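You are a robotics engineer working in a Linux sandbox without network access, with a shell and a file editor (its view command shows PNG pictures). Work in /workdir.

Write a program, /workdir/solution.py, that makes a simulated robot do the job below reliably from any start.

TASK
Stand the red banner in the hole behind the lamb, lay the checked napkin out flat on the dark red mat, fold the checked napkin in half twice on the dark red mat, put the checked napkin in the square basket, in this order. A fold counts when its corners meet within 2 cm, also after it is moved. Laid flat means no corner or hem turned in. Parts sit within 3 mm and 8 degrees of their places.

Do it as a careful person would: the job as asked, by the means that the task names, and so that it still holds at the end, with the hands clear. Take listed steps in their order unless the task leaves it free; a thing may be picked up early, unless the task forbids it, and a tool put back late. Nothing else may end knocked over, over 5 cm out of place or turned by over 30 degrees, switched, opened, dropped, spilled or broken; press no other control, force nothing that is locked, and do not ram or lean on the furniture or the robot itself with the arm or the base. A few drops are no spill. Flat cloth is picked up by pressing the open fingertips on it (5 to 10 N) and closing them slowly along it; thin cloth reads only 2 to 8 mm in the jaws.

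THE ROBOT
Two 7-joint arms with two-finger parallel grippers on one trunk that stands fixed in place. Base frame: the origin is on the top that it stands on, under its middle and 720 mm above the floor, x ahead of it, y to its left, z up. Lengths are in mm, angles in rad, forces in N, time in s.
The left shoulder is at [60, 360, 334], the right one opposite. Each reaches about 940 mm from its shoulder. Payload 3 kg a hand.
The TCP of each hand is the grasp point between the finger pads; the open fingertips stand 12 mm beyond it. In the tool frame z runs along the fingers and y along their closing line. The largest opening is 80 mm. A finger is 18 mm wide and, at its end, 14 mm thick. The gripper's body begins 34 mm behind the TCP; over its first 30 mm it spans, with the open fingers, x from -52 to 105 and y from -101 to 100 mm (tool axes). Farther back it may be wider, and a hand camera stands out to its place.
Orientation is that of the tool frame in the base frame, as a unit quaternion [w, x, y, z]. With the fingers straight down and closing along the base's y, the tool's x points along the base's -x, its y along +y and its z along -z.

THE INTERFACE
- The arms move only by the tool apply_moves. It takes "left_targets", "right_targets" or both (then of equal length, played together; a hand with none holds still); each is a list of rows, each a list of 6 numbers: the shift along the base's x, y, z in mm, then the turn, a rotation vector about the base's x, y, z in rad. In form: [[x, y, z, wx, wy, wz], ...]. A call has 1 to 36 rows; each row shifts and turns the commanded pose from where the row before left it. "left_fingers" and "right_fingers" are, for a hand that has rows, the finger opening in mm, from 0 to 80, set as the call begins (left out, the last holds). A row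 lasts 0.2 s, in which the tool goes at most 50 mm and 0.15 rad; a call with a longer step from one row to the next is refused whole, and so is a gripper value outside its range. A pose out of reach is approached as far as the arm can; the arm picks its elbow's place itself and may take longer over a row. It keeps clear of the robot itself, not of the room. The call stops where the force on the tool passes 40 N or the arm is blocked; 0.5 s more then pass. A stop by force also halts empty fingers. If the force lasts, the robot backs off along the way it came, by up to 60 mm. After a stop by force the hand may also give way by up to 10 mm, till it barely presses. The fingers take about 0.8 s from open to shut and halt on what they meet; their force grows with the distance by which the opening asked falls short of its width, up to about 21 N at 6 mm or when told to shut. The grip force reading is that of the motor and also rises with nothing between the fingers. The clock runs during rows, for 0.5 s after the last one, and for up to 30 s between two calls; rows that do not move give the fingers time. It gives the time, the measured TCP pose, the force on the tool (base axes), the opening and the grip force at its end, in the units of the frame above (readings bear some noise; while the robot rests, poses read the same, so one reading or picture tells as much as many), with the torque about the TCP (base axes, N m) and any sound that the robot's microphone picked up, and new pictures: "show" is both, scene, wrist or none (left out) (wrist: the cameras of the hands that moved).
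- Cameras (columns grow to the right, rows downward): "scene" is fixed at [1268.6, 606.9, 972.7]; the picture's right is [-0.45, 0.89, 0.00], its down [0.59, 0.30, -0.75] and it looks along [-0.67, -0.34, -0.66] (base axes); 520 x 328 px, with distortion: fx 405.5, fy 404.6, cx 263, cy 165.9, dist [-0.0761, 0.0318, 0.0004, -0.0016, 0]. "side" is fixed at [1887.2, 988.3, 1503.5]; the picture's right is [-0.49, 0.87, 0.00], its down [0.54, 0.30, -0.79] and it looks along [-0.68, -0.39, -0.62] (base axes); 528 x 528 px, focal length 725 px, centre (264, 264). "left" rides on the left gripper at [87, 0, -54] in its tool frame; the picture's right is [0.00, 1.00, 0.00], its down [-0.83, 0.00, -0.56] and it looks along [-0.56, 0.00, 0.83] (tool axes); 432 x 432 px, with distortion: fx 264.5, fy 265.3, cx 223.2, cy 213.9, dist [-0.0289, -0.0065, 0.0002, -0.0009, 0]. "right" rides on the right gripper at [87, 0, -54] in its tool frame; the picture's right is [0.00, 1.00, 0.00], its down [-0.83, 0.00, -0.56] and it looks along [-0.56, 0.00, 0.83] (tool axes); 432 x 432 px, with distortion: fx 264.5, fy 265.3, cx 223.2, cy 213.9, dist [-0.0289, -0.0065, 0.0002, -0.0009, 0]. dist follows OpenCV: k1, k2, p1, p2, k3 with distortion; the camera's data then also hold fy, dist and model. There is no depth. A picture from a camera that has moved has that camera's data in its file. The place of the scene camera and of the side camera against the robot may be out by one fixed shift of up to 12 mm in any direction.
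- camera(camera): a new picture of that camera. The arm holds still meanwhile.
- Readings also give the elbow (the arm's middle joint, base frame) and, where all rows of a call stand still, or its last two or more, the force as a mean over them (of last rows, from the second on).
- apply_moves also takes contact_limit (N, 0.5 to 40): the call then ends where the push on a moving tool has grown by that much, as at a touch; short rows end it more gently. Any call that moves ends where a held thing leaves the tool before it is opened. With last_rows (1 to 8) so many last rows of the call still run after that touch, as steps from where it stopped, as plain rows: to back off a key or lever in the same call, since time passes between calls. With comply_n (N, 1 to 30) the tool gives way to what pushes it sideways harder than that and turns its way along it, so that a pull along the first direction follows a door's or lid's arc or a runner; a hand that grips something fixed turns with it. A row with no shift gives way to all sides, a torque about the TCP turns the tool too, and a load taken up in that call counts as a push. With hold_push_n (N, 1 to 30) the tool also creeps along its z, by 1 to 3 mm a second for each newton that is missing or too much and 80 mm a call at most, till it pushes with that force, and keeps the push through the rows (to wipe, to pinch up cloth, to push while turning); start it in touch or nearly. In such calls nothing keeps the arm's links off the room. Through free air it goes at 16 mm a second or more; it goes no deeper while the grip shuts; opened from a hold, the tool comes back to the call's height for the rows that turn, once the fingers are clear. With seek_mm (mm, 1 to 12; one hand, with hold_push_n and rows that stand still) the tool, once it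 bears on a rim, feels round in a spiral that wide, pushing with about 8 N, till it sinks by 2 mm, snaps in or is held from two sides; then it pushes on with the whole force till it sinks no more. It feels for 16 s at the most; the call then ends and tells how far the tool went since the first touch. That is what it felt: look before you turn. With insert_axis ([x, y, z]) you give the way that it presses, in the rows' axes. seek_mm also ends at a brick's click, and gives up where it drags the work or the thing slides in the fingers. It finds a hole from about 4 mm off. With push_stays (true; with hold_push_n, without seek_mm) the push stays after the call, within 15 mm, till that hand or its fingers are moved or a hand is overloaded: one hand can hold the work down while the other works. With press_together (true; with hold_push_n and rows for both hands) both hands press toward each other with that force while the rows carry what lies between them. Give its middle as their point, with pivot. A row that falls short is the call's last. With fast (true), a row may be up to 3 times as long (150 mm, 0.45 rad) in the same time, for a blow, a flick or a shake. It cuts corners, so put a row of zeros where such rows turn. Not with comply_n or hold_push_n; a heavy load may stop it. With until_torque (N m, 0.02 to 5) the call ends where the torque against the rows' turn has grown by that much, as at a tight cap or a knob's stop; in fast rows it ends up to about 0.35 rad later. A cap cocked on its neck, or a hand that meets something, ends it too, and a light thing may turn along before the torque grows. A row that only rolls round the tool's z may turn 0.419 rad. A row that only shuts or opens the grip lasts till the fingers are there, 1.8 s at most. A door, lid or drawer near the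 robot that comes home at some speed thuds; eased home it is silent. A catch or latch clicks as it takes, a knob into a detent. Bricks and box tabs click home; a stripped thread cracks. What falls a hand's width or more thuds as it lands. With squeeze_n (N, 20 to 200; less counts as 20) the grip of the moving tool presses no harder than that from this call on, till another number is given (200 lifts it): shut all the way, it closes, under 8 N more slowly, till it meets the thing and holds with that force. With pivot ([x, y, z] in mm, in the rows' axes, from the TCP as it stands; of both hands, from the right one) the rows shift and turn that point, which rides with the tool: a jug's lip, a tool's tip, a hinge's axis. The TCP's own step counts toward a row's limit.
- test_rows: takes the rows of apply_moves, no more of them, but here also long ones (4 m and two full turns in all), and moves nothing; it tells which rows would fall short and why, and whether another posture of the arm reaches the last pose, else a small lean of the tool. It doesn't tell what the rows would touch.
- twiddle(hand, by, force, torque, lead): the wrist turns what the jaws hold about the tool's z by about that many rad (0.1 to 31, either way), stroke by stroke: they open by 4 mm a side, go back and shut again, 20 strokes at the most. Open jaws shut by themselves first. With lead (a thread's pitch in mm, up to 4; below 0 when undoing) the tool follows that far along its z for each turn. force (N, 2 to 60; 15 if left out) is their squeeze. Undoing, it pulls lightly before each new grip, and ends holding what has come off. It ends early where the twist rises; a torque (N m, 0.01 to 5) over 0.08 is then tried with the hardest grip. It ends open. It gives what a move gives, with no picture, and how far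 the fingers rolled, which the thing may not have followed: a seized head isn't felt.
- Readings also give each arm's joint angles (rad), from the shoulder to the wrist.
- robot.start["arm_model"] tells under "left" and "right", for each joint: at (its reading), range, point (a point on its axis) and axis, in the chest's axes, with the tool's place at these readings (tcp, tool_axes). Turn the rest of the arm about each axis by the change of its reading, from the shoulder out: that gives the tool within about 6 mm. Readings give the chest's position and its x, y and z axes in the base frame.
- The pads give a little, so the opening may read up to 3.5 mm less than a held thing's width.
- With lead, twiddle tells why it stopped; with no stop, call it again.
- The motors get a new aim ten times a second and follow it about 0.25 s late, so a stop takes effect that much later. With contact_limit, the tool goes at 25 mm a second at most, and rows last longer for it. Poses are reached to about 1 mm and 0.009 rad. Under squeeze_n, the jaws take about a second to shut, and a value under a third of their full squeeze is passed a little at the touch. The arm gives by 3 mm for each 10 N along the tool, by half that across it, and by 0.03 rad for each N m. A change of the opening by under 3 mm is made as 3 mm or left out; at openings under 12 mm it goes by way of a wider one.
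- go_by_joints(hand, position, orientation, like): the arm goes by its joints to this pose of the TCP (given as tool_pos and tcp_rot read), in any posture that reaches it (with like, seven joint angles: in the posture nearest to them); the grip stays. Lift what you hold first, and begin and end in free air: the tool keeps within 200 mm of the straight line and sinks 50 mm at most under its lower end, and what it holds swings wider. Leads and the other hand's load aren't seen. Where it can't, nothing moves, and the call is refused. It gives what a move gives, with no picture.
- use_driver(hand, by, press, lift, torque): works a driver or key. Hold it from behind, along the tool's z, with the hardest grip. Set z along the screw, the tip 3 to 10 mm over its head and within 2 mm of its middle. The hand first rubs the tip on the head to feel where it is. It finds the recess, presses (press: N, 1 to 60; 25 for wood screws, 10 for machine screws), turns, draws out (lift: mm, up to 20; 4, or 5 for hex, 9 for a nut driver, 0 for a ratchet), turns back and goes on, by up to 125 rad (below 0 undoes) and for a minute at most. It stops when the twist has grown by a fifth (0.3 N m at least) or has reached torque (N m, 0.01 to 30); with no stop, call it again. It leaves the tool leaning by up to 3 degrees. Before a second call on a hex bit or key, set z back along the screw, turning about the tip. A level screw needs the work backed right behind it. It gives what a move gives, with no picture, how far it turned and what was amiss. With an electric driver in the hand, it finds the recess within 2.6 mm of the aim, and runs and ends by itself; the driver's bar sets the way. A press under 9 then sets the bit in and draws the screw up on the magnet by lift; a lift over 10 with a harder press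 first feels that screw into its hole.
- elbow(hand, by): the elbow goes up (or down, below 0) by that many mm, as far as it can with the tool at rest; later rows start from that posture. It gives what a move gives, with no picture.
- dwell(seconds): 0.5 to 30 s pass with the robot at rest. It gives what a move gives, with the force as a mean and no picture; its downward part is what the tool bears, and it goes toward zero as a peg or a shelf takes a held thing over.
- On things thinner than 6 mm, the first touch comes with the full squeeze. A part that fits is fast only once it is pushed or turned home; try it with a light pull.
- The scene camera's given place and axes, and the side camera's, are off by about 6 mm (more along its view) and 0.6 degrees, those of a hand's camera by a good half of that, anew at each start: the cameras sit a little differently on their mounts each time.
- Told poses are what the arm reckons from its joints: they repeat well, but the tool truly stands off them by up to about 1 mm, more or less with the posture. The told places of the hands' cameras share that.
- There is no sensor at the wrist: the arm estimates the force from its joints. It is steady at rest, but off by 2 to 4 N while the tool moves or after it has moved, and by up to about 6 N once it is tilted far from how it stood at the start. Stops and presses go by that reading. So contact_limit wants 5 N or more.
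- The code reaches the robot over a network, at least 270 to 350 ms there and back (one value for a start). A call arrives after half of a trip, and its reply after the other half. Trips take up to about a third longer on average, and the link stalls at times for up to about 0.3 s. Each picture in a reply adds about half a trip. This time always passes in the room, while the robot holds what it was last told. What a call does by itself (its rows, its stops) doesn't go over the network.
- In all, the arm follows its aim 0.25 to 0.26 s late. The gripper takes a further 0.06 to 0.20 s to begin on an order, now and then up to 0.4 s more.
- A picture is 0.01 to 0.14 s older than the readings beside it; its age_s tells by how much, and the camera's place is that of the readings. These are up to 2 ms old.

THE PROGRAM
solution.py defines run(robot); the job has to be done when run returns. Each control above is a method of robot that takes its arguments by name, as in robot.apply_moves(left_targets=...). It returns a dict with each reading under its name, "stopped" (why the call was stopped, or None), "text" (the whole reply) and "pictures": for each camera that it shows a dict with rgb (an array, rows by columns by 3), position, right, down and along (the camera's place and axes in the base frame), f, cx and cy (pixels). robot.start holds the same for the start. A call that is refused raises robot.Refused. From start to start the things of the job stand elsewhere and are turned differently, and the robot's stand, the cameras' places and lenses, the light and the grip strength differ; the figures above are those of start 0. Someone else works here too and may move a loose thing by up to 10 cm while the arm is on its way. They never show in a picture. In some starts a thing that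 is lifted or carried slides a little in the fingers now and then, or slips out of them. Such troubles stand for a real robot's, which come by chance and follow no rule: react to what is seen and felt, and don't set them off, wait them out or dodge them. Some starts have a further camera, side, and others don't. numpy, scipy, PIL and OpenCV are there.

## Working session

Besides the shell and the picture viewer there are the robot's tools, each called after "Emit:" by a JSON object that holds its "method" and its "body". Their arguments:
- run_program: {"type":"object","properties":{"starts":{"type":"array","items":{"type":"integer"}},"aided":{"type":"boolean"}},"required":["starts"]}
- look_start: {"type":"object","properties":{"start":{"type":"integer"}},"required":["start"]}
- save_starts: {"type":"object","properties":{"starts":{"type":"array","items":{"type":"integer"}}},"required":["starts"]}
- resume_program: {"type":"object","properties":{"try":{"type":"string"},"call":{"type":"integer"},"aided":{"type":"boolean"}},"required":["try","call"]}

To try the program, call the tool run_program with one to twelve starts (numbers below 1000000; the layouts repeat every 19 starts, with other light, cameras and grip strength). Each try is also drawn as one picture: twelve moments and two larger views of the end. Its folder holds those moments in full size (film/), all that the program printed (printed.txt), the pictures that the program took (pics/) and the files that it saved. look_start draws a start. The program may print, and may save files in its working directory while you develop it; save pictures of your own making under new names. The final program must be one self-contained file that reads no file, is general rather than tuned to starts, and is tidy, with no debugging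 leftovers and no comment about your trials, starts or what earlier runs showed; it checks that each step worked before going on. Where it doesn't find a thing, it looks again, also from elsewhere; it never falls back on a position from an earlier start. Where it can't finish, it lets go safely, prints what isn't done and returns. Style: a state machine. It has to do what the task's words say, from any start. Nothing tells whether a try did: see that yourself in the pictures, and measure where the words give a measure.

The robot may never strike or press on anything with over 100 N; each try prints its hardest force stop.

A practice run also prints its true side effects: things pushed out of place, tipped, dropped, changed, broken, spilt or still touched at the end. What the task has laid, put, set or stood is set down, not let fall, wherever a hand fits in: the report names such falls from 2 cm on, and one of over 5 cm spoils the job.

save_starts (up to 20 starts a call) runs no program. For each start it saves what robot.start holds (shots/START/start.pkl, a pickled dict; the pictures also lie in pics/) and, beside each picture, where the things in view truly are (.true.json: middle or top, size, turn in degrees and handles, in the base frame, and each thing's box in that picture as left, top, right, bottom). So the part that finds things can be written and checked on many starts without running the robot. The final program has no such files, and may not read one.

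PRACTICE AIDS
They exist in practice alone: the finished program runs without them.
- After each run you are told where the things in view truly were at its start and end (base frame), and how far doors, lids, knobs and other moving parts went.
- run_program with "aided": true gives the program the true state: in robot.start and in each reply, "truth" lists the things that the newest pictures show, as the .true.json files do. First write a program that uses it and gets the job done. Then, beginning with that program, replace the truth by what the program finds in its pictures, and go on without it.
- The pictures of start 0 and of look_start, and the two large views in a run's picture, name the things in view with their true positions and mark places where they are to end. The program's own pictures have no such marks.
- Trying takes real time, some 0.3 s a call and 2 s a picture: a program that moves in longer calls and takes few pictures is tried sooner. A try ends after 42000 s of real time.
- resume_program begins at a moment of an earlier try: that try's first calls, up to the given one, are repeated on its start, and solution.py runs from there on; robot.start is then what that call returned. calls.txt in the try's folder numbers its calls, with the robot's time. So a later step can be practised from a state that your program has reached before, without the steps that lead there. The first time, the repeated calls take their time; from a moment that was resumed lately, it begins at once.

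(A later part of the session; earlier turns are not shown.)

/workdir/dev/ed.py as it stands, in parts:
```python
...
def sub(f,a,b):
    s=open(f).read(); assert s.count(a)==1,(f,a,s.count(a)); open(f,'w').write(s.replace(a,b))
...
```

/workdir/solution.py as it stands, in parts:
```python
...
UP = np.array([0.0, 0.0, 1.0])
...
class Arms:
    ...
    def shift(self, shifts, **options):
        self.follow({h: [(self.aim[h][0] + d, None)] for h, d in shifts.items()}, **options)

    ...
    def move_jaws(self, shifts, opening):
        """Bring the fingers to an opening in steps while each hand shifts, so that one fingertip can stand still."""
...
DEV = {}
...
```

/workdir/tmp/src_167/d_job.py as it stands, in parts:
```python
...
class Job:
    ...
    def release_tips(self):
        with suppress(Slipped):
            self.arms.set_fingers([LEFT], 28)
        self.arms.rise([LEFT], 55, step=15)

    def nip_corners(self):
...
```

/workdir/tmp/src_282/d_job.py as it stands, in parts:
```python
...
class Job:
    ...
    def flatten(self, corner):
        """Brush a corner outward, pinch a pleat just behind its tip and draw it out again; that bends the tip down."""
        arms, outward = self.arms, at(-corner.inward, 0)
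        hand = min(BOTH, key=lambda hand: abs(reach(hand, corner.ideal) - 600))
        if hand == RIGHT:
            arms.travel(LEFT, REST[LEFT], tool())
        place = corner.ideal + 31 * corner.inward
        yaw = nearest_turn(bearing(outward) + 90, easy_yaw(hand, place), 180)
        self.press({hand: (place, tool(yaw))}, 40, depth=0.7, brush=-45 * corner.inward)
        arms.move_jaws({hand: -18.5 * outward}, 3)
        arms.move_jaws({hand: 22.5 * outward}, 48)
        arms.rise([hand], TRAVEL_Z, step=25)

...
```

Emit:
{"method": "run_program", "body": {"starts": [523,544,549,558,565,567], "aided": true}}

```text
start 523: the program ran to its end; ended at 438 s after 172 calls; force stops 0; side effects: none; picture: runs/287_start523/film.png
truly, at the start (base frame, mm): plaster lamb middle [241.0, 214.0, 40.0], turned 162.0 degrees; easter banner middle [447.0, 212.0, 73.0], turned -98.0 degrees; checked napkin middle [599.0, 322.0, 11.0], its own corners [[504.0, 440.0, 1.0], [507.0, 224.0, 1.0], [690.0, 192.0, 1.0], [683.0, 427.0, 1.0]], 48% lying open; dark red mat top [405.0, -152.0, 4.0], turned -91.0 degrees; square basket top [361.0, 413.0, 5.0], turned -90.0 degrees; banner block middle [451.0, 239.0, 12.0], turned -98.0 degrees; square basket middle [361.0, 413.0, 15.0], turned -90.0 degrees; white egg middle [546.0, 742.0, 71.0], turned 0.0 degrees; dark red mat middle [405.0, -152.0, 2.0], turned -91.0 degrees; white egg middle [494.0, 794.0, 71.0], turned 0.0 degrees; dye bowl middle [290.0, 750.0, 80.0], turned 0.0 degrees
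truly, at the end (base frame, mm): plaster lamb middle [241.0, 214.0, 40.0], turned 162.0 degrees; easter banner middle [307.0, 186.0, 71.0], turned -34.0 degrees; checked napkin middle [446.0, -136.0, 5.0], its own corners [[599.0, 20.0, 5.0], [308.0, 15.0, 6.0], [296.0, -284.0, 5.0], [593.0, -278.0, 5.0]], 99% lying open; dark red mat top [405.0, -152.0, 4.0], turned -91.0 degrees; square basket top [361.0, 413.0, 5.0], turned -90.0 degrees; small t-shirt middle [369.0, -584.0, 52.0], its own corners (two of the hem, then the upper outer ends) [[479.0, -559.0, 55.0], [476.0, -634.0, 49.0], [397.0, -651.0, 51.0], [400.0, -521.0, 52.0]], the middle of its top edge [480.0, -582.0, 51.0], 29% lying open; folded t-shirt middle [376.0, -582.0, 31.0], turned -89.0 degrees; dark red mat middle [405.0, -152.0, 2.0], turned -91.0 degrees; folded t-shirt middle [387.0, -589.0, 10.0], turned -91.0 degrees
V 31 1 425>428/5 397>393/5 395>410/7
V 31 0 412>403/5 428>428/5 410>413/5
V 27 1 403>403/5 407>397/5 428>429/5
tidy t=437 real 618

start 544: the program ran to its end; ended at 446 s after 171 calls; force stops 0; side effects: none; picture: runs/287_start544/film.png
truly, at the start (base frame, mm): plaster lamb middle [257.0, 237.0, 40.0], turned 166.0 degrees; easter banner middle [459.0, 201.0, 73.0], turned -88.0 degrees; checked napkin middle [599.0, 322.0, 11.0], its own corners [[504.0, 440.0, 1.0], [507.0, 224.0, 1.0], [690.0, 192.0, 1.0], [683.0, 427.0, 1.0]], 48% lying open; dark red mat top [417.0, -155.0, 4.0], turned -90.0 degrees; square basket top [361.0, 413.0, 5.0], turned -90.0 degrees; square basket middle [361.0, 413.0, 15.0], turned -90.0 degrees; banner block middle [457.0, 228.0, 12.0], turned -87.0 degrees; dark red mat middle [417.0, -155.0, 2.0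], turned -90.0 degrees; white egg middle [546.0, 742.0, 71.0], turned 0.0 degrees; dye bowl middle [290.0, 750.0, 80.0], turned 0.0 degrees; white egg middle [494.0, 794.0, 71.0], turned 0.0 degrees
truly, at the end (base frame, mm): plaster lamb middle [256.0, 238.0, 40.0], turned 166.0 degrees; easter banner middle [324.0, 214.0, 71.0], turned -31.0 degrees; checked napkin middle [460.0, -122.0, 5.0], its own corners [[610.0, 37.0, 5.0], [351.0, -3.0, 5.0], [315.0, -273.0, 5.0], [609.0, -259.0, 8.0]], 99% lying open; dark red mat top [417.0, -155.0, 4.0], turned -90.0 degrees; square basket top [361.0, 413.0, 5.0], turned -90.0 degrees; small t-shirt middle [369.0, -584.0, 52.0], its own corners (two of the hem, then the upper outer ends) [[479.0, -559.0, 55.0], [476.0, -634.0, 49.0], [397.0, -651.0, 51.0], [400.0, -521.0, 52.0]], the middle of its top edge [480.0, -582.0, 51.0], 29% lying open; folded t-shirt middle [376.0, -582.0, 31.0], turned -89.0 degrees; folded t-shirt middle [387.0, -589.0, 10.0], turned -91.0 degrees; dark red mat middle [417.0, -155.0, 2.0], turned -90.0 degrees
V 31 1 423>425/5 369>369/6 369>363/5
V 31 0 415>406/5 426>430/5 363>358/7
V 27 1 406>403/5 402>369/5 429>427/5
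tidy t=446 real 649

start 549: the program ran to its end; ended at 454 s after 168 calls; force stops 0; side effects: none; picture: runs/287_start549/film.png
truly, at the start (base frame, mm): plaster lamb middle [267.0, 217.0, 40.0], turned -179.0 degrees; easter banner middle [392.0, 206.0, 73.0], turned -73.0 degrees; checked napkin middle [599.0, 322.0, 11.0], its own corners [[504.0, 440.0, 1.0], [507.0, 224.0, 1.0], [690.0, 192.0, 1.0], [683.0, 427.0, 1.0]], 48% lying open; dark red mat top [424.0, -152.0, 4.0], turned -92.0 degrees; square basket top [361.0, 413.0, 5.0], turned -90.0 degrees; square basket middle [361.0, 413.0, 15.0], turned -90.0 degrees; banner block middle [383.0, 232.0, 12.0], turned -73.0 degrees; dark red mat middle [424.0, -152.0, 2.0], turned -92.0 degrees; white egg middle [546.0, 742.0, 71.0], turned 0.0 degrees
truly, at the end (base frame, mm): plaster lamb middle [267.0, 217.0, 40.0], turned -179.0 degrees; easter banner middle [336.0, 205.0, 71.0], turned -26.0 degrees; checked napkin middle [455.0, -135.0, 6.0], its own corners [[609.0, 21.0, 5.0], [319.0, 12.0, 6.0], [310.0, -266.0, 5.0], [589.0, -264.0, 5.0]], 96% lying open; dark red mat top [424.0, -152.0, 4.0], turned -92.0 degrees; square basket top [361.0, 413.0, 5.0], turned -90.0 degrees; small t-shirt middle [369.0, -584.0, 52.0], its own corners (two of the hem, then the upper outer ends) [[479.0, -559.0, 55.0], [476.0, -634.0, 49.0], [397.0, -651.0, 51.0], [400.0, -521.0, 52.0]], the middle of its top edge [480.0, -582.0, 51.0], 29% lying open; folded t-shirt middle [376.0, -582.0, 31.0], turned -89.0 degrees; dark red mat middle [424.0, -152.0, 2.0], turned -92.0 degrees; folded t-shirt middle [387.0, -589.0, 10.0], turned -91.0 degrees
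V 31 1 424>423/5 413>411/5 410>396/5
V 31 0 413>413/5 423>416/5 396>372/5
V 27 1 413>414/5 410>413/6 416>414/5
tidy t=453 real 618

start 558: the program ran to its end; ended at 452 s after 168 calls; force stops 0; side effects: none; picture: runs/287_start558/film.png
truly, at the start (base frame, mm): plaster lamb middle [273.0, 198.0, 40.0], turned 173.0 degrees; easter banner middle [403.0, 216.0, 73.0], turned -95.0 degrees; checked napkin middle [599.0, 322.0, 11.0], its own corners [[504.0, 440.0, 1.0], [507.0, 224.0, 1.0], [690.0, 192.0, 1.0], [683.0, 427.0, 1.0]], 48% lying open; dark red mat top [402.0, -154.0, 4.0], turned -90.0 degrees; square basket top [361.0, 413.0, 5.0], turned -90.0 degrees; square basket middle [361.0, 413.0, 15.0], turned -90.0 degrees; white egg middle [546.0, 742.0, 71.0], turned 0.0 degrees; banner block middle [405.0, 243.0, 12.0], turned -95.0 degrees; white egg middle [494.0, 794.0, 71.0], turned 0.0 degrees; dye bowl middle [290.0, 750.0, 80.0], turned 0.0 degrees; boiled egg tray middle [520.0, 820.0, 50.0], turned 90.0 degrees; dark red mat middle [402.0, -154.0, 2.0], turned -90.0 degrees; white egg middle [546.0, 846.0, 71.0], turned 0.0 degrees
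truly, at the end (base frame, mm): plaster lamb middle [274.0, 198.0, 40.0], turned 173.0 degrees; easter banner middle [339.0, 175.0, 71.0], turned -41.0 degrees; checked napkin middle [462.0, -121.0, 5.0], its own corners [[614.0, 36.0, 5.0], [319.0, 26.0, 5.0], [321.0, -265.0, 9.0], [608.0, -260.0, 5.0]], 100% lying open; dark red mat top [402.0, -154.0, 4.0], turned -90.0 degrees; square basket top [361.0, 413.0, 5.0], turned -90.0 degrees; small t-shirt middle [369.0, -584.0, 52.0], its own corners (two of the hem, then the upper outer ends) [[479.0, -559.0, 55.0], [476.0, -634.0, 49.0], [397.0, -651.0, 51.0], [400.0, -521.0, 52.0]], the middle of its top edge [480.0, -582.0, 51.0], 29% lying open; folded t-shirt middle [376.0, -582.0, 31.0], turned -89.0 degrees; dark red mat middle [402.0, -154.0, 2.0], turned -90.0 degrees; folded t-shirt middle [387.0, -589.0, 10.0], turned -91.0 degrees
V 31 1 417>415/6 410>411/5 410>410/5
V 31 0 411>407/5 416>426/8 410>406/5
V 27 1 407>409/6 403>410/5 426>420/9
tidy t=452 real 643

start 565: the program ran to its end; ended at 476 s after 178 calls; force stops 0; side effects: none; picture: runs/287_start565/film.png
truly, at the start (base frame, mm): plaster lamb middle [251.0, 217.0, 40.0], turned -159.0 degrees; easter banner middle [406.0, 202.0, 73.0], turned -100.0 degrees; checked napkin middle [599.0, 322.0, 11.0], its own corners [[504.0, 440.0, 1.0], [507.0, 224.0, 1.0], [690.0, 192.0, 1.0], [683.0, 427.0, 1.0]], 48% lying open; dark red mat top [420.0, -154.0, 4.0], turned -91.0 degrees; square basket top [361.0, 413.0, 5.0], turned -90.0 degrees; square basket middle [361.0, 413.0, 15.0], turned -90.0 degrees; white egg middle [546.0, 742.0, 71.0], turned 0.0 degrees; banner block middle [411.0, 229.0, 12.0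], turned -100.0 degrees; dark red mat middle [420.0, -154.0, 2.0], turned -91.0 degrees; white egg middle [494.0, 794.0, 71.0], turned 0.0 degrees; dye bowl middle [290.0, 750.0, 80.0], turned 0.0 degrees
truly, at the end (base frame, mm): plaster lamb middle [251.0, 217.0, 40.0], turned -159.0 degrees; easter banner middle [317.0, 222.0, 71.0], turned -25.0 degrees; checked napkin middle [451.0, -154.0, 5.0], its own corners [[601.0, 7.0, 5.0], [308.0, -11.0, 5.0], [305.0, -307.0, 5.0], [600.0, -291.0, 5.0]], 98% lying open; dark red mat top [420.0, -154.0, 4.0], turned -91.0 degrees; square basket top [361.0, 413.0, 5.0], turned -90.0 degrees; small t-shirt middle [369.0, -584.0, 52.0], its own corners (two of the hem, then the upper outer ends) [[479.0, -559.0, 55.0], [476.0, -634.0, 49.0], [397.0, -651.0, 51.0], [400.0, -521.0, 52.0]], the middle of its top edge [480.0, -582.0, 51.0], 29% lying open; folded t-shirt middle [376.0, -582.0, 31.0], turned -89.0 degrees; folded t-shirt middle [387.0, -589.0, 10.0], turned -91.0 degrees; dark red mat middle [420.0, -154.0, 2.0], turned -91.0 degrees
V 31 1 409>405/5 407>394/5 430>431/5
V 31 0 430>431/5 394>398/5 400>406/5
V 27 1 416>409/5 430>431/5 406>406/5
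tidy t=476 real 645

start 567: the program ran to its end; ended at 471 s after 175 calls; force stops 0; side effects: none; picture: runs/287_start567/film.png
truly, at the start (base frame, mm): plaster lamb middle [229.0, 228.0, 40.0], turned -163.0 degrees; easter banner middle [341.0, 224.0, 73.0], turned -95.0 degrees; checked napkin middle [599.0, 322.0, 11.0], its own corners [[504.0, 440.0, 1.0], [507.0, 224.0, 1.0], [690.0, 192.0, 1.0], [683.0, 427.0, 1.0]], 48% lying open; dark red mat top [404.0, -149.0, 4.0], turned -91.0 degrees; square basket top [361.0, 413.0, 5.0], turned -90.0 degrees; square basket middle [361.0, 413.0, 15.0], turned -90.0 degrees; dark red mat middle [404.0, -149.0, 2.0], turned -91.0 degrees; white egg middle [546.0, 742.0, 71.0], turned 0.0 degrees; banner block middle [343.0, 251.0, 12.0], turned -95.0 degrees; dye bowl middle [290.0, 750.0, 80.0], turned 0.0 degrees; white egg middle [494.0, 794.0, 71.0], turned 0.0 degrees; boiled egg tray middle [520.0, 820.0, 50.0], turned 90.0 degrees; white egg middle [546.0, 846.0, 71.0], turned 0.0 degrees
truly, at the end (base frame, mm): plaster lamb middle [228.0, 228.0, 40.0], turned -163.0 degrees; easter banner middle [294.0, 227.0, 71.0], turned -33.0 degrees; checked napkin middle [493.0, -104.0, 5.0], its own corners [[649.0, 52.0, 5.0], [380.0, 29.0, 13.0], [344.0, -247.0, 5.0], [638.0, -246.0, 8.0]], 97% lying open; dark red mat top [404.0, -149.0, 4.0], turned -91.0 degrees; square basket top [361.0, 413.0, 5.0], turned -90.0 degrees; small t-shirt middle [369.0, -584.0, 52.0], its own corners (two of the hem, then the upper outer ends) [[479.0, -559.0, 55.0], [476.0, -634.0, 49.0], [397.0, -651.0, 51.0], [400.0, -521.0, 52.0]], the middle of its top edge [480.0, -582.0, 51.0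], 29% lying open; folded t-shirt middle [376.0, -582.0, 31.0], turned -89.0 degrees; folded t-shirt middle [387.0, -589.0, 10.0], turned -91.0 degrees; dark red mat middle [404.0, -149.0, 2.0], turned -91.0 degrees
(31, 1) stopped in row 1 (right hand): the held thing left the tool
(31, 1) stopped in row 1 (right hand): the held thing left the tool
V 31 1 372>360/5 360>386/14 429>427/5
V 31 0 425>413/5 386>393/5 393>376/13
V 27 1 358>372/20 417>429/5 376>377/7
tidy t=471 real 662
```

```bash
cd /workdir && grep -E "==|nap|seen" runs/287_start567/log.txt | cut -c1-200 | sed -n 8,24p; grep -n "def inspect_napkin" -A62 src/d_job.py; grep -n "def is_flat" -B2 -A22 src/c_cloth.py
```

```text
== inspect_napkin after call 20
   seen share 0.397 box [215. 222.] sides [(218, 20, 86, 1), (165, 22, 104, 16), (200, 24, 79, -8), (172, 12, 92, -7)] corners [[687.0, 196.0], [680.0, 414.0], [515.0, 428.0], [518.0, 228.0]]
== fetch_napkin after call 24
== inspect_napkin after call 31
      nap 616,17,5 444,-54,5 376,-278,5 590,-282,5 top29 open0.74 d01,23,03,12,02,13=[186, 214, 300, 234, 380, 271]
   seen share 0.708 box [248. 311.] sides [(301, 6, 88, 3), (195, 8, 76, 3), (286, 18, 91, -3), (236, 12, 120, 8)] corners [[589.0, -281.0], [616.0, 19.0], [421.0, 16.0], [355.0, -262.0]]
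== spread_napkin after call 34
== inspect_napkin after call 50
      nap 627,50,5 374,-9,28 345,-269,5 635,-250,5 top28 open0.98 d01,23,03,12,02,13=[261, 291, 300, 263, 426, 356]
   seen share 0.937 box [300. 317.] sides [(301, 10, 87, 0), (268, 10, 77, 6), (283, 24, 167, 26), (289, 12, 89, 0)] corners [[634.0, -249.0], [626.0, 53.0], [361.0, 15.0], [346.0, -268.0]]
== smooth_napkin after call 52
== inspect_napkin after call 58
      nap 650,52,5 392,1,28 357,-258,5 647,-250,5 top28 open0.99 d01,23,03,12,02,13=[264, 290, 302, 262, 427, 359]
   seen share 0.942 box [303. 316.] sides [(303, 10, 87, 2), (267, 9, 73, 4), (288, 29, 134, 8), (288, 9, 89, 0)] corners [[646.0, -249.0], [650.0, 54.0], [385.0, 30.0], [359.0, -257.0]]
== tidy_top_corner after call 60
      nap 650,52,5 390,26,20 349,-249,5 644,-246,5 top20 open0.99 d01,23,03,12,02,13=[262, 295, 298, 278, 426, 372]
      nap 650,52,5 390,26,20 349,-249,5 634,-239,5 top20 open0.98 d01,23,03,12,02,13=[262, 285, 291, 278, 426, 361]
265:    def inspect_napkin(self):
266-        """Tell from the napkin's outline what it needs next."""
267-        self.rest_right_arm()
268-        napkin = self.locate_napkin()
269-        if self.mat.holds(napkin.outline) and not self.mount_error[1].any():
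270-            self.level_camera()
271-            napkin = self.locate_napkin()
272-        self.steps_done, reached = 1, self.steps_done
273-        if not self.mat.holds(napkin.outline, 60):
274-            fetch = self.history.count('fetch_napkin') < 2 and not self.basket
275-            return self.fetch_napkin if fetch else self.shake_out_napkin
276-        last, hem = self.history[-2], napkin.side(self.trailing + 180)
277-        if last == 'spread_napkin' and napkin.share > 0.78 and hem.in_reach():
278-            if hem.bend > 13 or max(napkin.slack(hem.facing)) > 12:
279-                return self.smooth_napkin
280-        if napkin.share > 0.92 and napkin.bluntest_corner().blunt < 28:
281-            if last in ('spread_napkin', 'smooth_napkin'):
282-                return self.tidy_top_corner
283-            if last == 'tidy_top_corner' and napkin.bluntest_corner().blunt > 9:
284-                return self.tidy_blunt_corner
285-        if self.mat.holds(napkin.outline):
286-            if napkin.is_flat():
287-                self.steps_done = 2
288-                return self.fold_once
289-            if reached >= 2 and napkin.is_folded(1):
290-                self.steps_done = 3
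291-                return self.fold_again
292-            if reached >= 3 and napkin.is_folded(2):
293-                self.steps_done = 4
294-                return self.nip_corners
295-        if napkin.best_hem(self.trailing) and self.history[-6:].count('spread_napkin') < 3:
296-            return self.spread_napkin
297-        if napkin.diagonal() and self.history[-2:].count('open_napkin') == 0:
298-            return self.open_napkin
299-        return self.shake_out_napkin
300-
301-    def press(self, poses, opening, level=MAT_TOP + CLOTH, depth=2.0, brush=0.0):
302-        """Set the open fingertips on cloth whose top lies at that level; the arm gives by depth.
303-
304-        brush is a shift along which they skim over the cloth on their way there.
305-        """
306-        arms, paths, touch = self.arms, {}, {}
307-        for hand, (place, rotation) in poses.items():
308-            if norm(arms.aim[hand][0] - at(place, 50)) > 120:
309-                arms.travel(hand, at(place, TRAVEL_Z), rotation, fingers=opening)
310-        hover = {hand: [(at(place, level + 45), rotation)] * 3 for hand, (place, rotation) in poses.items()}
311-        arms.follow(hover, fingers=opening)
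312-        arms.forget_aims(poses)
313-        for hand, (place, rotation) in poses.items():
314-            lowest = min(rotation[2] @ (side * FINGER_WIDTH / 2, 0, FINGERTIP) for side in (-1, 1))
315-            z = touch[hand] = level + 0.3 - lowest
316-            way = (place - brush, 8), (place - brush, 3), (place, 3), (place, -depth), (place, -depth)
317-            paths[hand] = [(at(point, z + above), rotation) for point, above in way]
318-        try:
319-            arms.follow(paths, step=[16, 2.5, 4, 0.8, 1])
320-        except Setback:
321-            if any(norm(arms.position(h) - at(poses[h][0], touch[h])) > 3 for h in poses):
322-                raise
323-
324-    def pinch(self, poses, opening, level=MAT_TOP + CLOTH, depth=2.0):
325-        """Press the open fingertips on the cloth and shut them along it."""
326-        arms = self.arms
327-        self.press(poses, opening, level, depth)
127-        return [max(NAPKIN_SIDE - self.side(facing + turn).length, 0) for turn in (-90, 90)]
128-
129:    def is_flat(self):
130-        straight = all(side.length > 278 and side.bend < 18 for side in self.sides())
131-        return straight and self.share > 0.92 and self.bluntest_corner().blunt < 11.5
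132-
133-    def is_folded(self, times):
134-        short, long = np.sort(self.box.size)
135-        if times == 1:
136-            straight = all(side.bend < 16 for side in self.sides())
137-            return straight and 0.47 < self.share < 0.52 and short < 162 and 295 < long < 319
138-        return 0.21 < self.share < 0.3 and long < 180
139-
140-    def is_packet(self):
141-        return 0.17 < self.share < 0.3 and self.box.size.max() < 175
142-
143-
144-class Side:
145-    """The part of a napkin's outline between two of its corners."""
146-
147-    def __init__(self, napkin, first, second):
148-        self.first, self.second = first, second
149-        self.points = napkin.stretch(first, second)
150-        self.length = norm(second.point - first.point)
151-        self.along = unit(second.point - first.point)
```

```bash
cd /workdir && cat > dev/e68.py <<'E'
from ed import *
sub(D,'''        arms.move_jaws({hand: 22.5 * outward}, 48)
''','''        with suppress(Slipped):
            arms.shift({hand: -UP}, step=0.8)
        arms.move_jaws({hand: 22.5 * outward}, 48)
''')
E
grep -q "hand: -UP}, step=0.8" src/d_job.py || (cd dev; PYTHONPATH=. python3 e68.py); cat src/[a-z]_*.py > solution.py && python3 -c "import solution" && python3 dev/unused.py; awk 'length>120' solution.py | wc -l; grep -c "DEV\|truth" solution.py; diff -r tmp/src_282 src; rm -rf tmp/src_288; cp -r src tmp/src_288; cp solution.py tmp/final_288.py
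```

```text
[]
0
0
diff -r tmp/src_282/d_job.py src/d_job.py
465a466,467
>         with suppress(Slipped):
>             arms.shift({hand: -UP}, step=0.8)
```

Emit:
{"method": "run_program", "body": {"starts": [571,572,573,574,575,576,577,578,579,580,581,582]}}

```text
start 571: the program ran to its end; ended at 483 s after 153 calls; force stops 0; side effects: none; picture: runs/288_start571/film.png
truly, at the start (base frame, mm): plaster lamb middle [292.0, 217.0, 40.0], turned 162.0 degrees; easter banner middle [437.0, 200.0, 73.0], turned -83.0 degrees; checked napkin middle [599.0, 322.0, 11.0], its own corners [[504.0, 440.0, 1.0], [507.0, 224.0, 1.0], [690.0, 192.0, 1.0], [683.0, 427.0, 1.0]], 48% lying open; dark red mat top [414.0, -150.0, 4.0], turned -90.0 degrees; square basket top [361.0, 413.0, 5.0], turned -90.0 degrees; square basket middle [361.0, 413.0, 15.0], turned -90.0 degrees; white egg middle [546.0, 742.0, 71.0], turned 0.0 degrees; white egg middle [494.0, 794.0, 71.0], turned 0.0 degrees; dye bowl middle [290.0, 750.0, 80.0], turned 0.0 degrees; banner block middle [433.0, 227.0, 12.0], turned -83.0 degrees; boiled egg tray middle [520.0, 820.0, 50.0], turned 90.0 degrees; dark red mat middle [414.0, -150.0, 2.0], turned -90.0 degrees; white egg middle [546.0, 846.0, 71.0], turned 0.0 degrees
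truly, at the end (base frame, mm): plaster lamb middle [292.0, 217.0, 40.0], turned 162.0 degrees; easter banner middle [358.0, 191.0, 71.0], turned -27.0 degrees; checked napkin middle [351.0, 407.0, 18.0], its own corners [[286.0, 349.0, 11.0], [293.0, 344.0, 12.0], [293.0, 342.0, 7.0], [297.0, 344.0, 6.0]], 23% lying open; dark red mat top [414.0, -150.0, 4.0], turned -90.0 degrees; square basket top [362.0, 412.0, 5.0], turned -90.0 degrees; small t-shirt middle [369.0, -584.0, 52.0], its own corners (two of the hem, then the upper outer ends) [[479.0, -559.0, 55.0], [476.0, -634.0, 49.0], [397.0, -651.0, 51.0], [400.0, -521.0, 52.0]], the middle of its top edge [480.0, -582.0, 51.0], 29% lying open; folded t-shirt middle [376.0, -582.0, 31.0], turned -89.0 degrees; banner block middle [433.0, 227.0, 12.0], turned -83.0 degrees; folded t-shirt middle [387.0, -589.0, 10.0], turned -91.0 degrees; square basket middle [362.0, 412.0, 15.0], turned -90.0 degrees
The job is done.

start 572: the program ran to its end; ended at 483 s after 157 calls; force stops 0; side effects: none; picture: runs/288_start572/film.png
truly, at the start (base frame, mm): plaster lamb middle [277.0, 204.0, 40.0], turned -178.0 degrees; easter banner middle [411.0, 214.0, 73.0], turned -78.0 degrees; checked napkin middle [599.0, 322.0, 11.0], its own corners [[504.0, 440.0, 1.0], [507.0, 224.0, 1.0], [690.0, 192.0, 1.0], [683.0, 427.0, 1.0]], 48% lying open; dark red mat top [414.0, -145.0, 4.0], turned -89.0 degrees; square basket top [361.0, 413.0, 5.0], turned -90.0 degrees; square basket middle [361.0, 413.0, 15.0], turned -90.0 degrees; white egg middle [546.0, 742.0, 71.0], turned 0.0 degrees; dye bowl middle [290.0, 750.0, 80.0], turned 0.0 degrees; white egg middle [494.0, 794.0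, 71.0], turned 0.0 degrees; dark red mat middle [414.0, -145.0, 2.0], turned -89.0 degrees; banner block middle [406.0, 241.0, 12.0], turned -78.0 degrees; boiled egg tray middle [520.0, 820.0, 50.0], turned 90.0 degrees; white egg middle [546.0, 846.0, 71.0], turned 0.0 degrees
truly, at the end (base frame, mm): plaster lamb middle [276.0, 204.0, 40.0], turned -178.0 degrees; easter banner middle [345.0, 193.0, 71.0], turned -29.0 degrees; checked napkin middle [351.0, 408.0, 15.0], its own corners [[277.0, 351.0, 11.0], [289.0, 343.0, 10.0], [287.0, 348.0, 10.0], [287.0, 346.0, 6.0]], 24% lying open; dark red mat top [414.0, -145.0, 4.0], turned -89.0 degrees; square basket top [360.0, 414.0, 5.0], turned -90.0 degrees; small t-shirt middle [369.0, -584.0, 52.0], its own corners (two of the hem, then the upper outer ends) [[479.0, -559.0, 55.0], [476.0, -634.0, 49.0], [397.0, -651.0, 51.0], [400.0, -521.0, 52.0]], the middle of its top edge [480.0, -582.0, 51.0], 29% lying open; folded t-shirt middle [376.0, -582.0, 31.0], turned -89.0 degrees; banner block middle [405.0, 241.0, 12.0], turned -78.0 degrees; folded t-shirt middle [387.0, -589.0, 10.0], turned -91.0 degrees; square basket middle [360.0, 414.0, 15.0], turned -90.0 degrees
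The job is done.

start 573: the program ran to its end; ended at 497 s after 158 calls; force stops 0; side effects: none; picture: runs/288_start573/film.png
truly, at the start (base frame, mm): plaster lamb middle [225.0, 224.0, 40.0], turned 161.0 degrees; easter banner middle [430.0, 217.0, 73.0], turned -98.0 degrees; checked napkin middle [599.0, 322.0, 11.0], its own corners [[504.0, 440.0, 1.0], [507.0, 224.0, 1.0], [690.0, 192.0, 1.0], [683.0, 427.0, 1.0]], 48% lying open; dark red mat top [419.0, -157.0, 4.0], turned -89.0 degrees; square basket top [361.0, 413.0, 5.0], turned -90.0 degrees; dark red mat middle [419.0, -157.0, 2.0], turned -89.0 degrees; square basket middle [361.0, 413.0, 15.0], turned -90.0 degrees; white egg middle [546.0, 742.0, 71.0], turned 0.0 degrees; banner block middle [433.0, 244.0, 12.0], turned -98.0 degrees; white egg middle [494.0, 794.0, 71.0], turned 0.0 degrees; dye bowl middle [290.0, 750.0, 80.0], turned 0.0 degrees
truly, at the end (base frame, mm): plaster lamb middle [225.0, 224.0, 40.0], turned 161.0 degrees; easter banner middle [287.0, 191.0, 71.0], turned -44.0 degrees; checked napkin middle [352.0, 411.0, 16.0], its own corners [[293.0, 343.0, 14.0], [292.0, 337.0, 24.0], [294.0, 352.0, 28.0], [302.0, 343.0, 6.0]], 23% lying open; dark red mat top [419.0, -157.0, 4.0], turned -89.0 degrees; square basket top [364.0, 408.0, 5.0], turned -90.0 degrees; small t-shirt middle [369.0, -584.0, 52.0], its own corners (two of the hem, then the upper outer ends) [[479.0, -559.0, 55.0], [476.0, -634.0, 49.0], [397.0, -651.0, 51.0], [400.0, -521.0, 52.0]], the middle of its top edge [480.0, -582.0, 51.0], 29% lying open; folded t-shirt middle [376.0, -582.0, 31.0], turned -89.0 degrees; banner block middle [432.0, 243.0, 12.0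], turned -97.0 degrees; folded t-shirt middle [387.0, -589.0, 10.0], turned -91.0 degrees; square basket middle [364.0, 408.0, 15.0], turned -90.0 degrees
The job is done.

start 574: the program ran to its end; ended at 499 s after 163 calls; force stops 0; side effects: none; picture: runs/288_start574/film.png
truly, at the start (base frame, mm): plaster lamb middle [275.0, 246.0, 40.0], turned 169.0 degrees; easter banner middle [432.0, 209.0, 73.0], turned -103.0 degrees; checked napkin middle [599.0, 322.0, 11.0], its own corners [[504.0, 440.0, 1.0], [507.0, 224.0, 1.0], [690.0, 192.0, 1.0], [683.0, 427.0, 1.0]], 48% lying open; dark red mat top [438.0, -153.0, 4.0], turned -91.0 degrees; square basket top [361.0, 413.0, 5.0], turned -90.0 degrees; dark red mat middle [438.0, -153.0, 2.0], turned -91.0 degrees; square basket middle [361.0, 413.0, 15.0], turned -90.0 degrees; banner block middle [438.0, 236.0, 12.0], turned -103.0 degrees; white egg middle [546.0, 742.0, 71.0], turned 0.0 degrees; white egg middle [494.0, 794.0, 71.0], turned 0.0 degrees; dye bowl middle [290.0, 750.0, 80.0], turned 0.0 degrees; boiled egg tray middle [520.0, 820.0, 50.0], turned 90.0 degrees
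truly, at the end (base frame, mm): plaster lamb middle [275.0, 247.0, 40.0], turned 169.0 degrees; easter banner middle [344.0, 228.0, 71.0], turned -22.0 degrees; checked napkin middle [341.0, 414.0, 17.0], its own corners [[286.0, 341.0, 14.0], [281.0, 339.0, 22.0], [292.0, 335.0, 10.0], [295.0, 344.0, 8.0]], 23% lying open; dark red mat top [438.0, -153.0, 4.0], turned -91.0 degrees; square basket top [359.0, 413.0, 5.0], turned -90.0 degrees; small t-shirt middle [369.0, -584.0, 52.0], its own corners (two of the hem, then the upper outer ends) [[479.0, -559.0, 55.0], [476.0, -634.0, 49.0], [397.0, -651.0, 51.0], [400.0, -521.0, 52.0]], the middle of its top edge [480.0, -582.0, 51.0], 29% lying open; folded t-shirt middle [376.0, -582.0, 31.0], turned -89.0 degrees; banner block middle [439.0, 234.0, 12.0], turned -103.0 degrees; folded t-shirt middle [387.0, -589.0, 10.0], turned -91.0 degrees; square basket middle [359.0, 413.0, 15.0], turned -90.0 degrees; dark red mat middle [438.0, -153.0, 2.0], turned -91.0 degrees
The job is done.

start 575: the program ran to its end; ended at 472 s after 152 calls; force stops 1, the hardest at 40 N; side effects: none; picture: runs/288_start575/film.png
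truly, at the start (base frame, mm): plaster lamb middle [269.0, 225.0, 40.0], turned 163.0 degrees; easter banner middle [439.0, 226.0, 73.0], turned -88.0 degrees; checked napkin middle [599.0, 322.0, 11.0], its own corners [[504.0, 440.0, 1.0], [507.0, 224.0, 1.0], [690.0, 192.0, 1.0], [683.0, 427.0, 1.0]], 48% lying open; dark red mat top [398.0, -149.0, 4.0], turned -90.0 degrees; square basket top [361.0, 413.0, 5.0], turned -90.0 degrees; dark red mat middle [398.0, -149.0, 2.0], turned -90.0 degrees; square basket middle [361.0, 413.0, 15.0], turned -90.0 degrees; banner block middle [438.0, 254.0, 12.0], turned -88.0 degrees; white egg middle [546.0, 742.0, 71.0], turned 0.0 degrees; dye bowl middle [290.0, 750.0, 80.0], turned 0.0 degrees; white egg middle [494.0, 794.0, 71.0], turned 0.0 degrees
truly, at the end (base frame, mm): plaster lamb middle [268.0, 226.0, 40.0], turned 163.0 degrees; easter banner middle [334.0, 197.0, 71.0], turned -36.0 degrees; checked napkin middle [355.0, 414.0, 12.0], its own corners [[284.0, 347.0, 7.0], [283.0, 354.0, 12.0], [288.0, 345.0, 14.0], [287.0, 349.0, 9.0]], 25% lying open; dark red mat top [398.0, -149.0, 4.0], turned -90.0 degrees; square basket top [362.0, 412.0, 5.0], turned -90.0 degrees; small t-shirt middle [369.0, -584.0, 52.0], its own corners (two of the hem, then the upper outer ends) [[479.0, -559.0, 55.0], [476.0, -634.0, 49.0], [397.0, -651.0, 51.0], [400.0, -521.0, 52.0]], the middle of its top edge [480.0, -582.0, 51.0], 29% lying open; folded t-shirt middle [376.0, -582.0, 31.0], turned -89.0 degrees; banner block middle [436.0, 252.0, 12.0], turned -87.0 degrees; folded t-shirt middle [387.0, -589.0, 10.0], turned -91.0 degrees; square basket middle [362.0, 412.0, 15.0], turned -90.0 degrees
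The job is done.

start 576: the program ran to its end; ended at 504 s after 157 calls; force stops 0; side effects: none; picture: runs/288_start576/film.png
truly, at the start (base frame, mm): plaster lamb middle [268.0, 437.0, 40.0], turned 177.0 degrees; easter banner middle [476.0, 413.0, 73.0], turned -57.0 degrees; checked napkin middle [599.0, 522.0, 11.0], its own corners [[504.0, 640.0, 1.0], [507.0, 424.0, 1.0], [690.0, 392.0, 1.0], [683.0, 627.0, 1.0]], 48% lying open; dark red mat top [394.0, 46.0, 4.0], turned -91.0 degrees; square basket top [361.0, 613.0, 5.0], turned -90.0 degrees; dark red mat middle [394.0, 46.0, 2.0], turned -91.0 degrees; banner block middle [462.0, 436.0, 12.0], turned -57.0 degrees; square basket middle [361.0, 613.0, 15.0], turned -90.0 degrees
truly, at the end (base frame, mm): plaster lamb middle [268.0, 437.0, 40.0], turned 176.0 degrees; easter banner middle [340.0, 440.0, 71.0], turned 15.0 degrees; checked napkin middle [356.0, 606.0, 14.0], its own corners [[287.0, 546.0, 18.0], [294.0, 539.0, 9.0], [293.0, 543.0, 14.0], [291.0, 542.0, 11.0]], 24% lying open; dark red mat top [394.0, 46.0, 4.0], turned -91.0 degrees; square basket top [363.0, 611.0, 5.0], turned -90.0 degrees; small t-shirt middle [369.0, -384.0, 52.0], its own corners (two of the hem, then the upper outer ends) [[479.0, -360.0, 55.0], [476.0, -435.0, 49.0], [397.0, -451.0, 51.0], [400.0, -322.0, 52.0]], the middle of its top edge [480.0, -382.0, 49.0], 29% lying open; folded t-shirt middle [376.0, -382.0, 31.0], turned -89.0 degrees; folded t-shirt middle [387.0, -389.0, 10.0], turned -91.0 degrees; banner block middle [462.0, 435.0, 12.0], turned -57.0 degrees; dark red mat middle [394.0, 46.0, 2.0], turned -91.0 degrees
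The job is done.

start 577: the program ran to its end; ended at 494 s after 153 calls; force stops 0; side effects: none; picture: runs/288_start577/film.png
truly, at the start (base frame, mm): plaster lamb middle [273.0, 198.0, 40.0], turned 173.0 degrees; easter banner middle [403.0, 216.0, 73.0], turned -95.0 degrees; checked napkin middle [599.0, 322.0, 11.0], its own corners [[504.0, 440.0, 1.0], [507.0, 224.0, 1.0], [690.0, 192.0, 1.0], [683.0, 427.0, 1.0]], 48% lying open; dark red mat top [402.0, -154.0, 4.0], turned -90.0 degrees; square basket top [361.0, 413.0, 5.0], turned -90.0 degrees; square basket middle [361.0, 413.0, 15.0], turned -90.0 degrees; white egg middle [546.0, 742.0, 71.0], turned 0.0 degrees; banner block middle [405.0, 243.0, 12.0], turned -95.0 degrees; white egg middle [494.0, 794.0, 71.0], turned 0.0 degrees; dye bowl middle [290.0, 750.0, 80.0], turned 0.0 degrees; dark red mat middle [402.0, -154.0, 2.0], turned -90.0 degrees; boiled egg tray middle [520.0, 820.0, 50.0], turned 90.0 degrees
truly, at the end (base frame, mm): plaster lamb middle [273.0, 198.0, 40.0], turned 173.0 degrees; easter banner middle [339.0, 176.0, 71.0], turned -36.0 degrees; checked napkin middle [353.0, 415.0, 13.0], its own corners [[277.0, 357.0, 11.0], [294.0, 347.0, 10.0], [291.0, 347.0, 10.0], [290.0, 350.0, 8.0]], 24% lying open; dark red mat top [402.0, -154.0, 4.0], turned -90.0 degrees; square basket top [362.0, 413.0, 5.0], turned -90.0 degrees; small t-shirt middle [369.0, -584.0, 52.0], its own corners (two of the hem, then the upper outer ends) [[479.0, -559.0, 55.0], [476.0, -634.0, 49.0], [397.0, -651.0, 51.0], [400.0, -521.0, 52.0]], the middle of its top edge [480.0, -582.0, 51.0], 29% lying open; folded t-shirt middle [376.0, -582.0, 31.0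], turned -89.0 degrees; banner block middle [404.0, 243.0, 12.0], turned -95.0 degrees; folded t-shirt middle [387.0, -589.0, 10.0], turned -91.0 degrees; square basket middle [362.0, 413.0, 15.0], turned -90.0 degrees
The job is done.

start 578: the program ran to its end; ended at 527 s after 167 calls; force stops 0; side effects: none; picture: runs/288_start578/film.png
truly, at the start (base frame, mm): plaster lamb middle [288.0, 199.0, 40.0], turned 172.0 degrees; easter banner middle [464.0, 207.0, 73.0], turned -57.0 degrees; checked napkin middle [599.0, 322.0, 11.0], its own corners [[504.0, 440.0, 1.0], [507.0, 224.0, 1.0], [690.0, 192.0, 1.0], [683.0, 427.0, 1.0]], 48% lying open; dark red mat top [413.0, -155.0, 4.0], turned -89.0 degrees; square basket top [361.0, 413.0, 5.0], turned -90.0 degrees; dark red mat middle [413.0, -155.0, 2.0], turned -89.0 degrees; square basket middle [361.0, 413.0, 15.0], turned -90.0 degrees; banner block middle [449.0, 230.0, 12.0], turned -57.0 degrees; white egg middle [546.0, 742.0, 71.0], turned 0.0 degrees
truly, at the end (base frame, mm): plaster lamb middle [288.0, 200.0, 40.0], turned 173.0 degrees; easter banner middle [357.0, 182.0, 71.0], turned -27.0 degrees; checked napkin middle [348.0, 407.0, 13.0], its own corners [[277.0, 345.0, 7.0], [279.0, 333.0, 12.0], [284.0, 330.0, 6.0], [292.0, 333.0, 6.0]], 25% lying open; dark red mat top [413.0, -155.0, 4.0], turned -89.0 degrees; square basket top [360.0, 413.0, 5.0], turned -90.0 degrees; small t-shirt middle [369.0, -584.0, 52.0], its own corners (two of the hem, then the upper outer ends) [[479.0, -559.0, 55.0], [476.0, -634.0, 49.0], [397.0, -651.0, 51.0], [400.0, -521.0, 52.0]], the middle of its top edge [480.0, -582.0, 51.0], 29% lying open; folded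 t-shirt middle [376.0, -582.0, 31.0], turned -89.0 degrees; banner block middle [450.0, 229.0, 12.0], turned -57.0 degrees; folded t-shirt middle [387.0, -589.0, 10.0], turned -91.0 degrees; square basket middle [360.0, 413.0, 15.0], turned -90.0 degrees
return_basket: stopped in row 36 (left hand): the held thing left the tool
The job is done.

start 579: the program ran to its end; ended at 547 s after 174 calls; force stops 0; side effects: none; picture: runs/288_start579/film.png
truly, at the start (base frame, mm): plaster lamb middle [278.0, 445.0, 40.0], turned 171.0 degrees; easter banner middle [438.0, 410.0, 73.0], turned -93.0 degrees; checked napkin middle [599.0, 522.0, 11.0], its own corners [[504.0, 640.0, 1.0], [507.0, 424.0, 1.0], [690.0, 392.0, 1.0], [683.0, 627.0, 1.0]], 48% lying open; dark red mat top [394.0, 48.0, 4.0], turned -92.0 degrees; square basket top [361.0, 613.0, 5.0], turned -90.0 degrees; banner block middle [439.0, 437.0, 12.0], turned -93.0 degrees; square basket middle [361.0, 613.0, 15.0], turned -90.0 degrees; dark red mat middle [394.0, 48.0, 2.0], turned -92.0 degrees
truly, at the end (base frame, mm): plaster lamb middle [278.0, 445.0, 40.0], turned 171.0 degrees; easter banner middle [347.0, 448.0, 71.0], turned 20.0 degrees; checked napkin middle [346.0, 614.0, 15.0], its own corners [[266.0, 560.0, 10.0], [288.0, 553.0, 8.0], [285.0, 553.0, 8.0], [277.0, 555.0, 6.0]], 24% lying open; dark red mat top [394.0, 48.0, 4.0], turned -92.0 degrees; square basket top [360.0, 614.0, 5.0], turned -89.0 degrees; small t-shirt middle [369.0, -384.0, 52.0], its own corners (two of the hem, then the upper outer ends) [[479.0, -360.0, 55.0], [476.0, -435.0, 49.0], [397.0, -451.0, 51.0], [400.0, -322.0, 52.0]], the middle of its top edge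 [480.0, -382.0, 49.0], 29% lying open; folded t-shirt middle [376.0, -382.0, 31.0], turned -89.0 degrees; folded t-shirt middle [387.0, -389.0, 10.0], turned -91.0 degrees; banner block middle [439.0, 437.0, 12.0], turned -93.0 degrees; dark red mat middle [394.0, 48.0, 2.0], turned -92.0 degrees
bring_basket: stopped in row 8 (left hand): the held thing left the tool
The job is done.

start 580: the program ran to its end; ended at 486 s after 155 calls; force stops 0; side effects: none; picture: runs/288_start580/film.png
truly, at the start (base frame, mm): plaster lamb middle [241.0, 214.0, 40.0], turned 162.0 degrees; easter banner middle [447.0, 212.0, 73.0], turned -98.0 degrees; checked napkin middle [599.0, 322.0, 11.0], its own corners [[504.0, 440.0, 1.0], [507.0, 224.0, 1.0], [690.0, 192.0, 1.0], [683.0, 427.0, 1.0]], 48% lying open; dark red mat top [405.0, -152.0, 4.0], turned -91.0 degrees; square basket top [361.0, 413.0, 5.0], turned -90.0 degrees; white egg middle [546.0, 742.0, 71.0], turned 0.0 degrees; banner block middle [451.0, 239.0, 12.0], turned -98.0 degrees; square basket middle [361.0, 413.0, 15.0], turned -90.0 degrees; dark red mat middle [405.0, -152.0, 2.0], turned -91.0 degrees; white egg middle [494.0, 794.0, 71.0], turned 0.0 degrees; dye bowl middle [290.0, 750.0, 80.0], turned 0.0 degrees; boiled egg tray middle [520.0, 820.0, 50.0], turned 90.0 degrees; white egg middle [546.0, 846.0, 71.0], turned 0.0 degrees
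truly, at the end (base frame, mm): plaster lamb middle [241.0, 215.0, 40.0], turned 162.0 degrees; easter banner middle [306.0, 185.0, 71.0], turned -35.0 degrees; checked napkin middle [352.0, 410.0, 15.0], its own corners [[283.0, 352.0, 14.0], [291.0, 343.0, 11.0], [285.0, 346.0, 6.0], [294.0, 347.0, 6.0]], 23% lying open; dark red mat top [405.0, -152.0, 4.0], turned -91.0 degrees; square basket top [363.0, 412.0, 5.0], turned -90.0 degrees; small t-shirt middle [369.0, -584.0, 52.0], its own corners (two of the hem, then the upper outer ends) [[479.0, -559.0, 55.0], [476.0, -634.0, 49.0], [397.0, -651.0, 51.0], [400.0, -521.0, 52.0]], the middle of its top edge [480.0, -582.0, 51.0], 29% lying open; folded t-shirt middle [376.0, -582.0, 31.0], turned -89.0 degrees; banner block middle [452.0, 238.0, 12.0], turned -100.0 degrees; folded t-shirt middle [387.0, -589.0, 10.0], turned -91.0 degrees; square basket middle [363.0, 412.0, 15.0], turned -90.0 degrees
The job is done.

start 581: the program ran to its end; ended at 488 s after 154 calls; force stops 0; side effects: none; picture: runs/288_start581/film.png
truly, at the start (base frame, mm): plaster lamb middle [214.0, 226.0, 40.0], turned 154.0 degrees; easter banner middle [355.0, 222.0, 73.0], turned -94.0 degrees; checked napkin middle [599.0, 322.0, 11.0], its own corners [[504.0, 440.0, 1.0], [507.0, 224.0, 1.0], [690.0, 192.0, 1.0], [683.0, 427.0, 1.0]], 48% lying open; dark red mat top [414.0, -150.0, 4.0], turned -90.0 degrees; square basket top [361.0, 413.0, 5.0], turned -90.0 degrees; square basket middle [361.0, 413.0, 15.0], turned -90.0 degrees; white egg middle [546.0, 742.0, 71.0], turned 0.0 degrees; banner block middle [357.0, 249.0, 12.0], turned -94.0 degrees; dye bowl middle [290.0,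 750.0, 80.0], turned 0.0 degrees; white egg middle [494.0, 794.0, 71.0], turned 0.0 degrees; dark red mat middle [414.0, -150.0, 2.0], turned -90.0 degrees
truly, at the end (base frame, mm): plaster lamb middle [214.0, 226.0, 40.0], turned 154.0 degrees; easter banner middle [273.0, 187.0, 71.0], turned -45.0 degrees; checked napkin middle [344.0, 420.0, 13.0], its own corners [[286.0, 347.0, 13.0], [291.0, 343.0, 10.0], [290.0, 347.0, 13.0], [290.0, 347.0, 12.0]], 25% lying open; dark red mat top [414.0, -150.0, 4.0], turned -90.0 degrees; square basket top [361.0, 411.0, 5.0], turned -90.0 degrees; small t-shirt middle [369.0, -584.0, 52.0], its own corners (two of the hem, then the upper outer ends) [[479.0, -559.0, 55.0], [476.0, -634.0, 49.0], [397.0, -651.0, 51.0], [400.0, -521.0, 52.0]], the middle of its top edge [480.0, -582.0, 51.0], 29% lying open; folded t-shirt middle [376.0, -582.0, 31.0], turned -89.0 degrees; folded t-shirt middle [387.0, -589.0, 10.0], turned -91.0 degrees; banner block middle [357.0, 249.0, 12.0], turned -94.0 degrees; square basket middle [361.0, 411.0, 15.0], turned -90.0 degrees
The job is done.

start 582: the program ran to its end; ended at 507 s after 161 calls; force stops 0; side effects: none; picture: runs/288_start582/film.png
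truly, at the start (base frame, mm): plaster lamb middle [257.0, 237.0, 40.0], turned 166.0 degrees; easter banner middle [459.0, 201.0, 73.0], turned -88.0 degrees; checked napkin middle [599.0, 322.0, 11.0], its own corners [[504.0, 440.0, 1.0], [507.0, 224.0, 1.0], [690.0, 192.0, 1.0], [683.0, 427.0, 1.0]], 48% lying open; dark red mat top [417.0, -155.0, 4.0], turned -90.0 degrees; square basket top [361.0, 413.0, 5.0], turned -90.0 degrees; square basket middle [361.0, 413.0, 15.0], turned -90.0 degrees; banner block middle [457.0, 228.0, 12.0], turned -87.0 degrees; white egg middle [546.0, 742.0, 71.0], turned 0.0 degrees; dark red mat middle [417.0, -155.0, 2.0], turned -90.0 degrees; white egg middle [494.0, 794.0, 71.0], turned 0.0 degrees; dye bowl middle [290.0, 750.0, 80.0], turned 0.0 degrees
truly, at the end (base frame, mm): plaster lamb middle [257.0, 237.0, 40.0], turned 166.0 degrees; easter banner middle [325.0, 214.0, 71.0], turned -29.0 degrees; checked napkin middle [352.0, 412.0, 11.0], its own corners [[291.0, 344.0, 13.0], [277.0, 346.0, 9.0], [281.0, 336.0, 15.0], [296.0, 343.0, 6.0]], 26% lying open; dark red mat top [417.0, -155.0, 4.0], turned -90.0 degrees; square basket top [360.0, 411.0, 5.0], turned -90.0 degrees; small t-shirt middle [369.0, -584.0, 52.0], its own corners (two of the hem, then the upper outer ends) [[479.0, -559.0, 55.0], [476.0, -634.0, 49.0], [397.0, -651.0, 51.0], [400.0, -521.0, 52.0]], the middle of its top edge [480.0, -582.0, 51.0], 29% lying open; folded t-shirt middle [376.0, -582.0, 31.0], turned -89.0 degrees; banner block middle [457.0, 228.0, 12.0], turned -87.0 degrees; folded t-shirt middle [387.0, -589.0, 10.0], turned -91.0 degrees; square basket middle [360.0, 411.0, 15.0], turned -90.0 degrees
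return_basket: stopped in row 5 (left hand): the held thing left the tool
The job is done.
```

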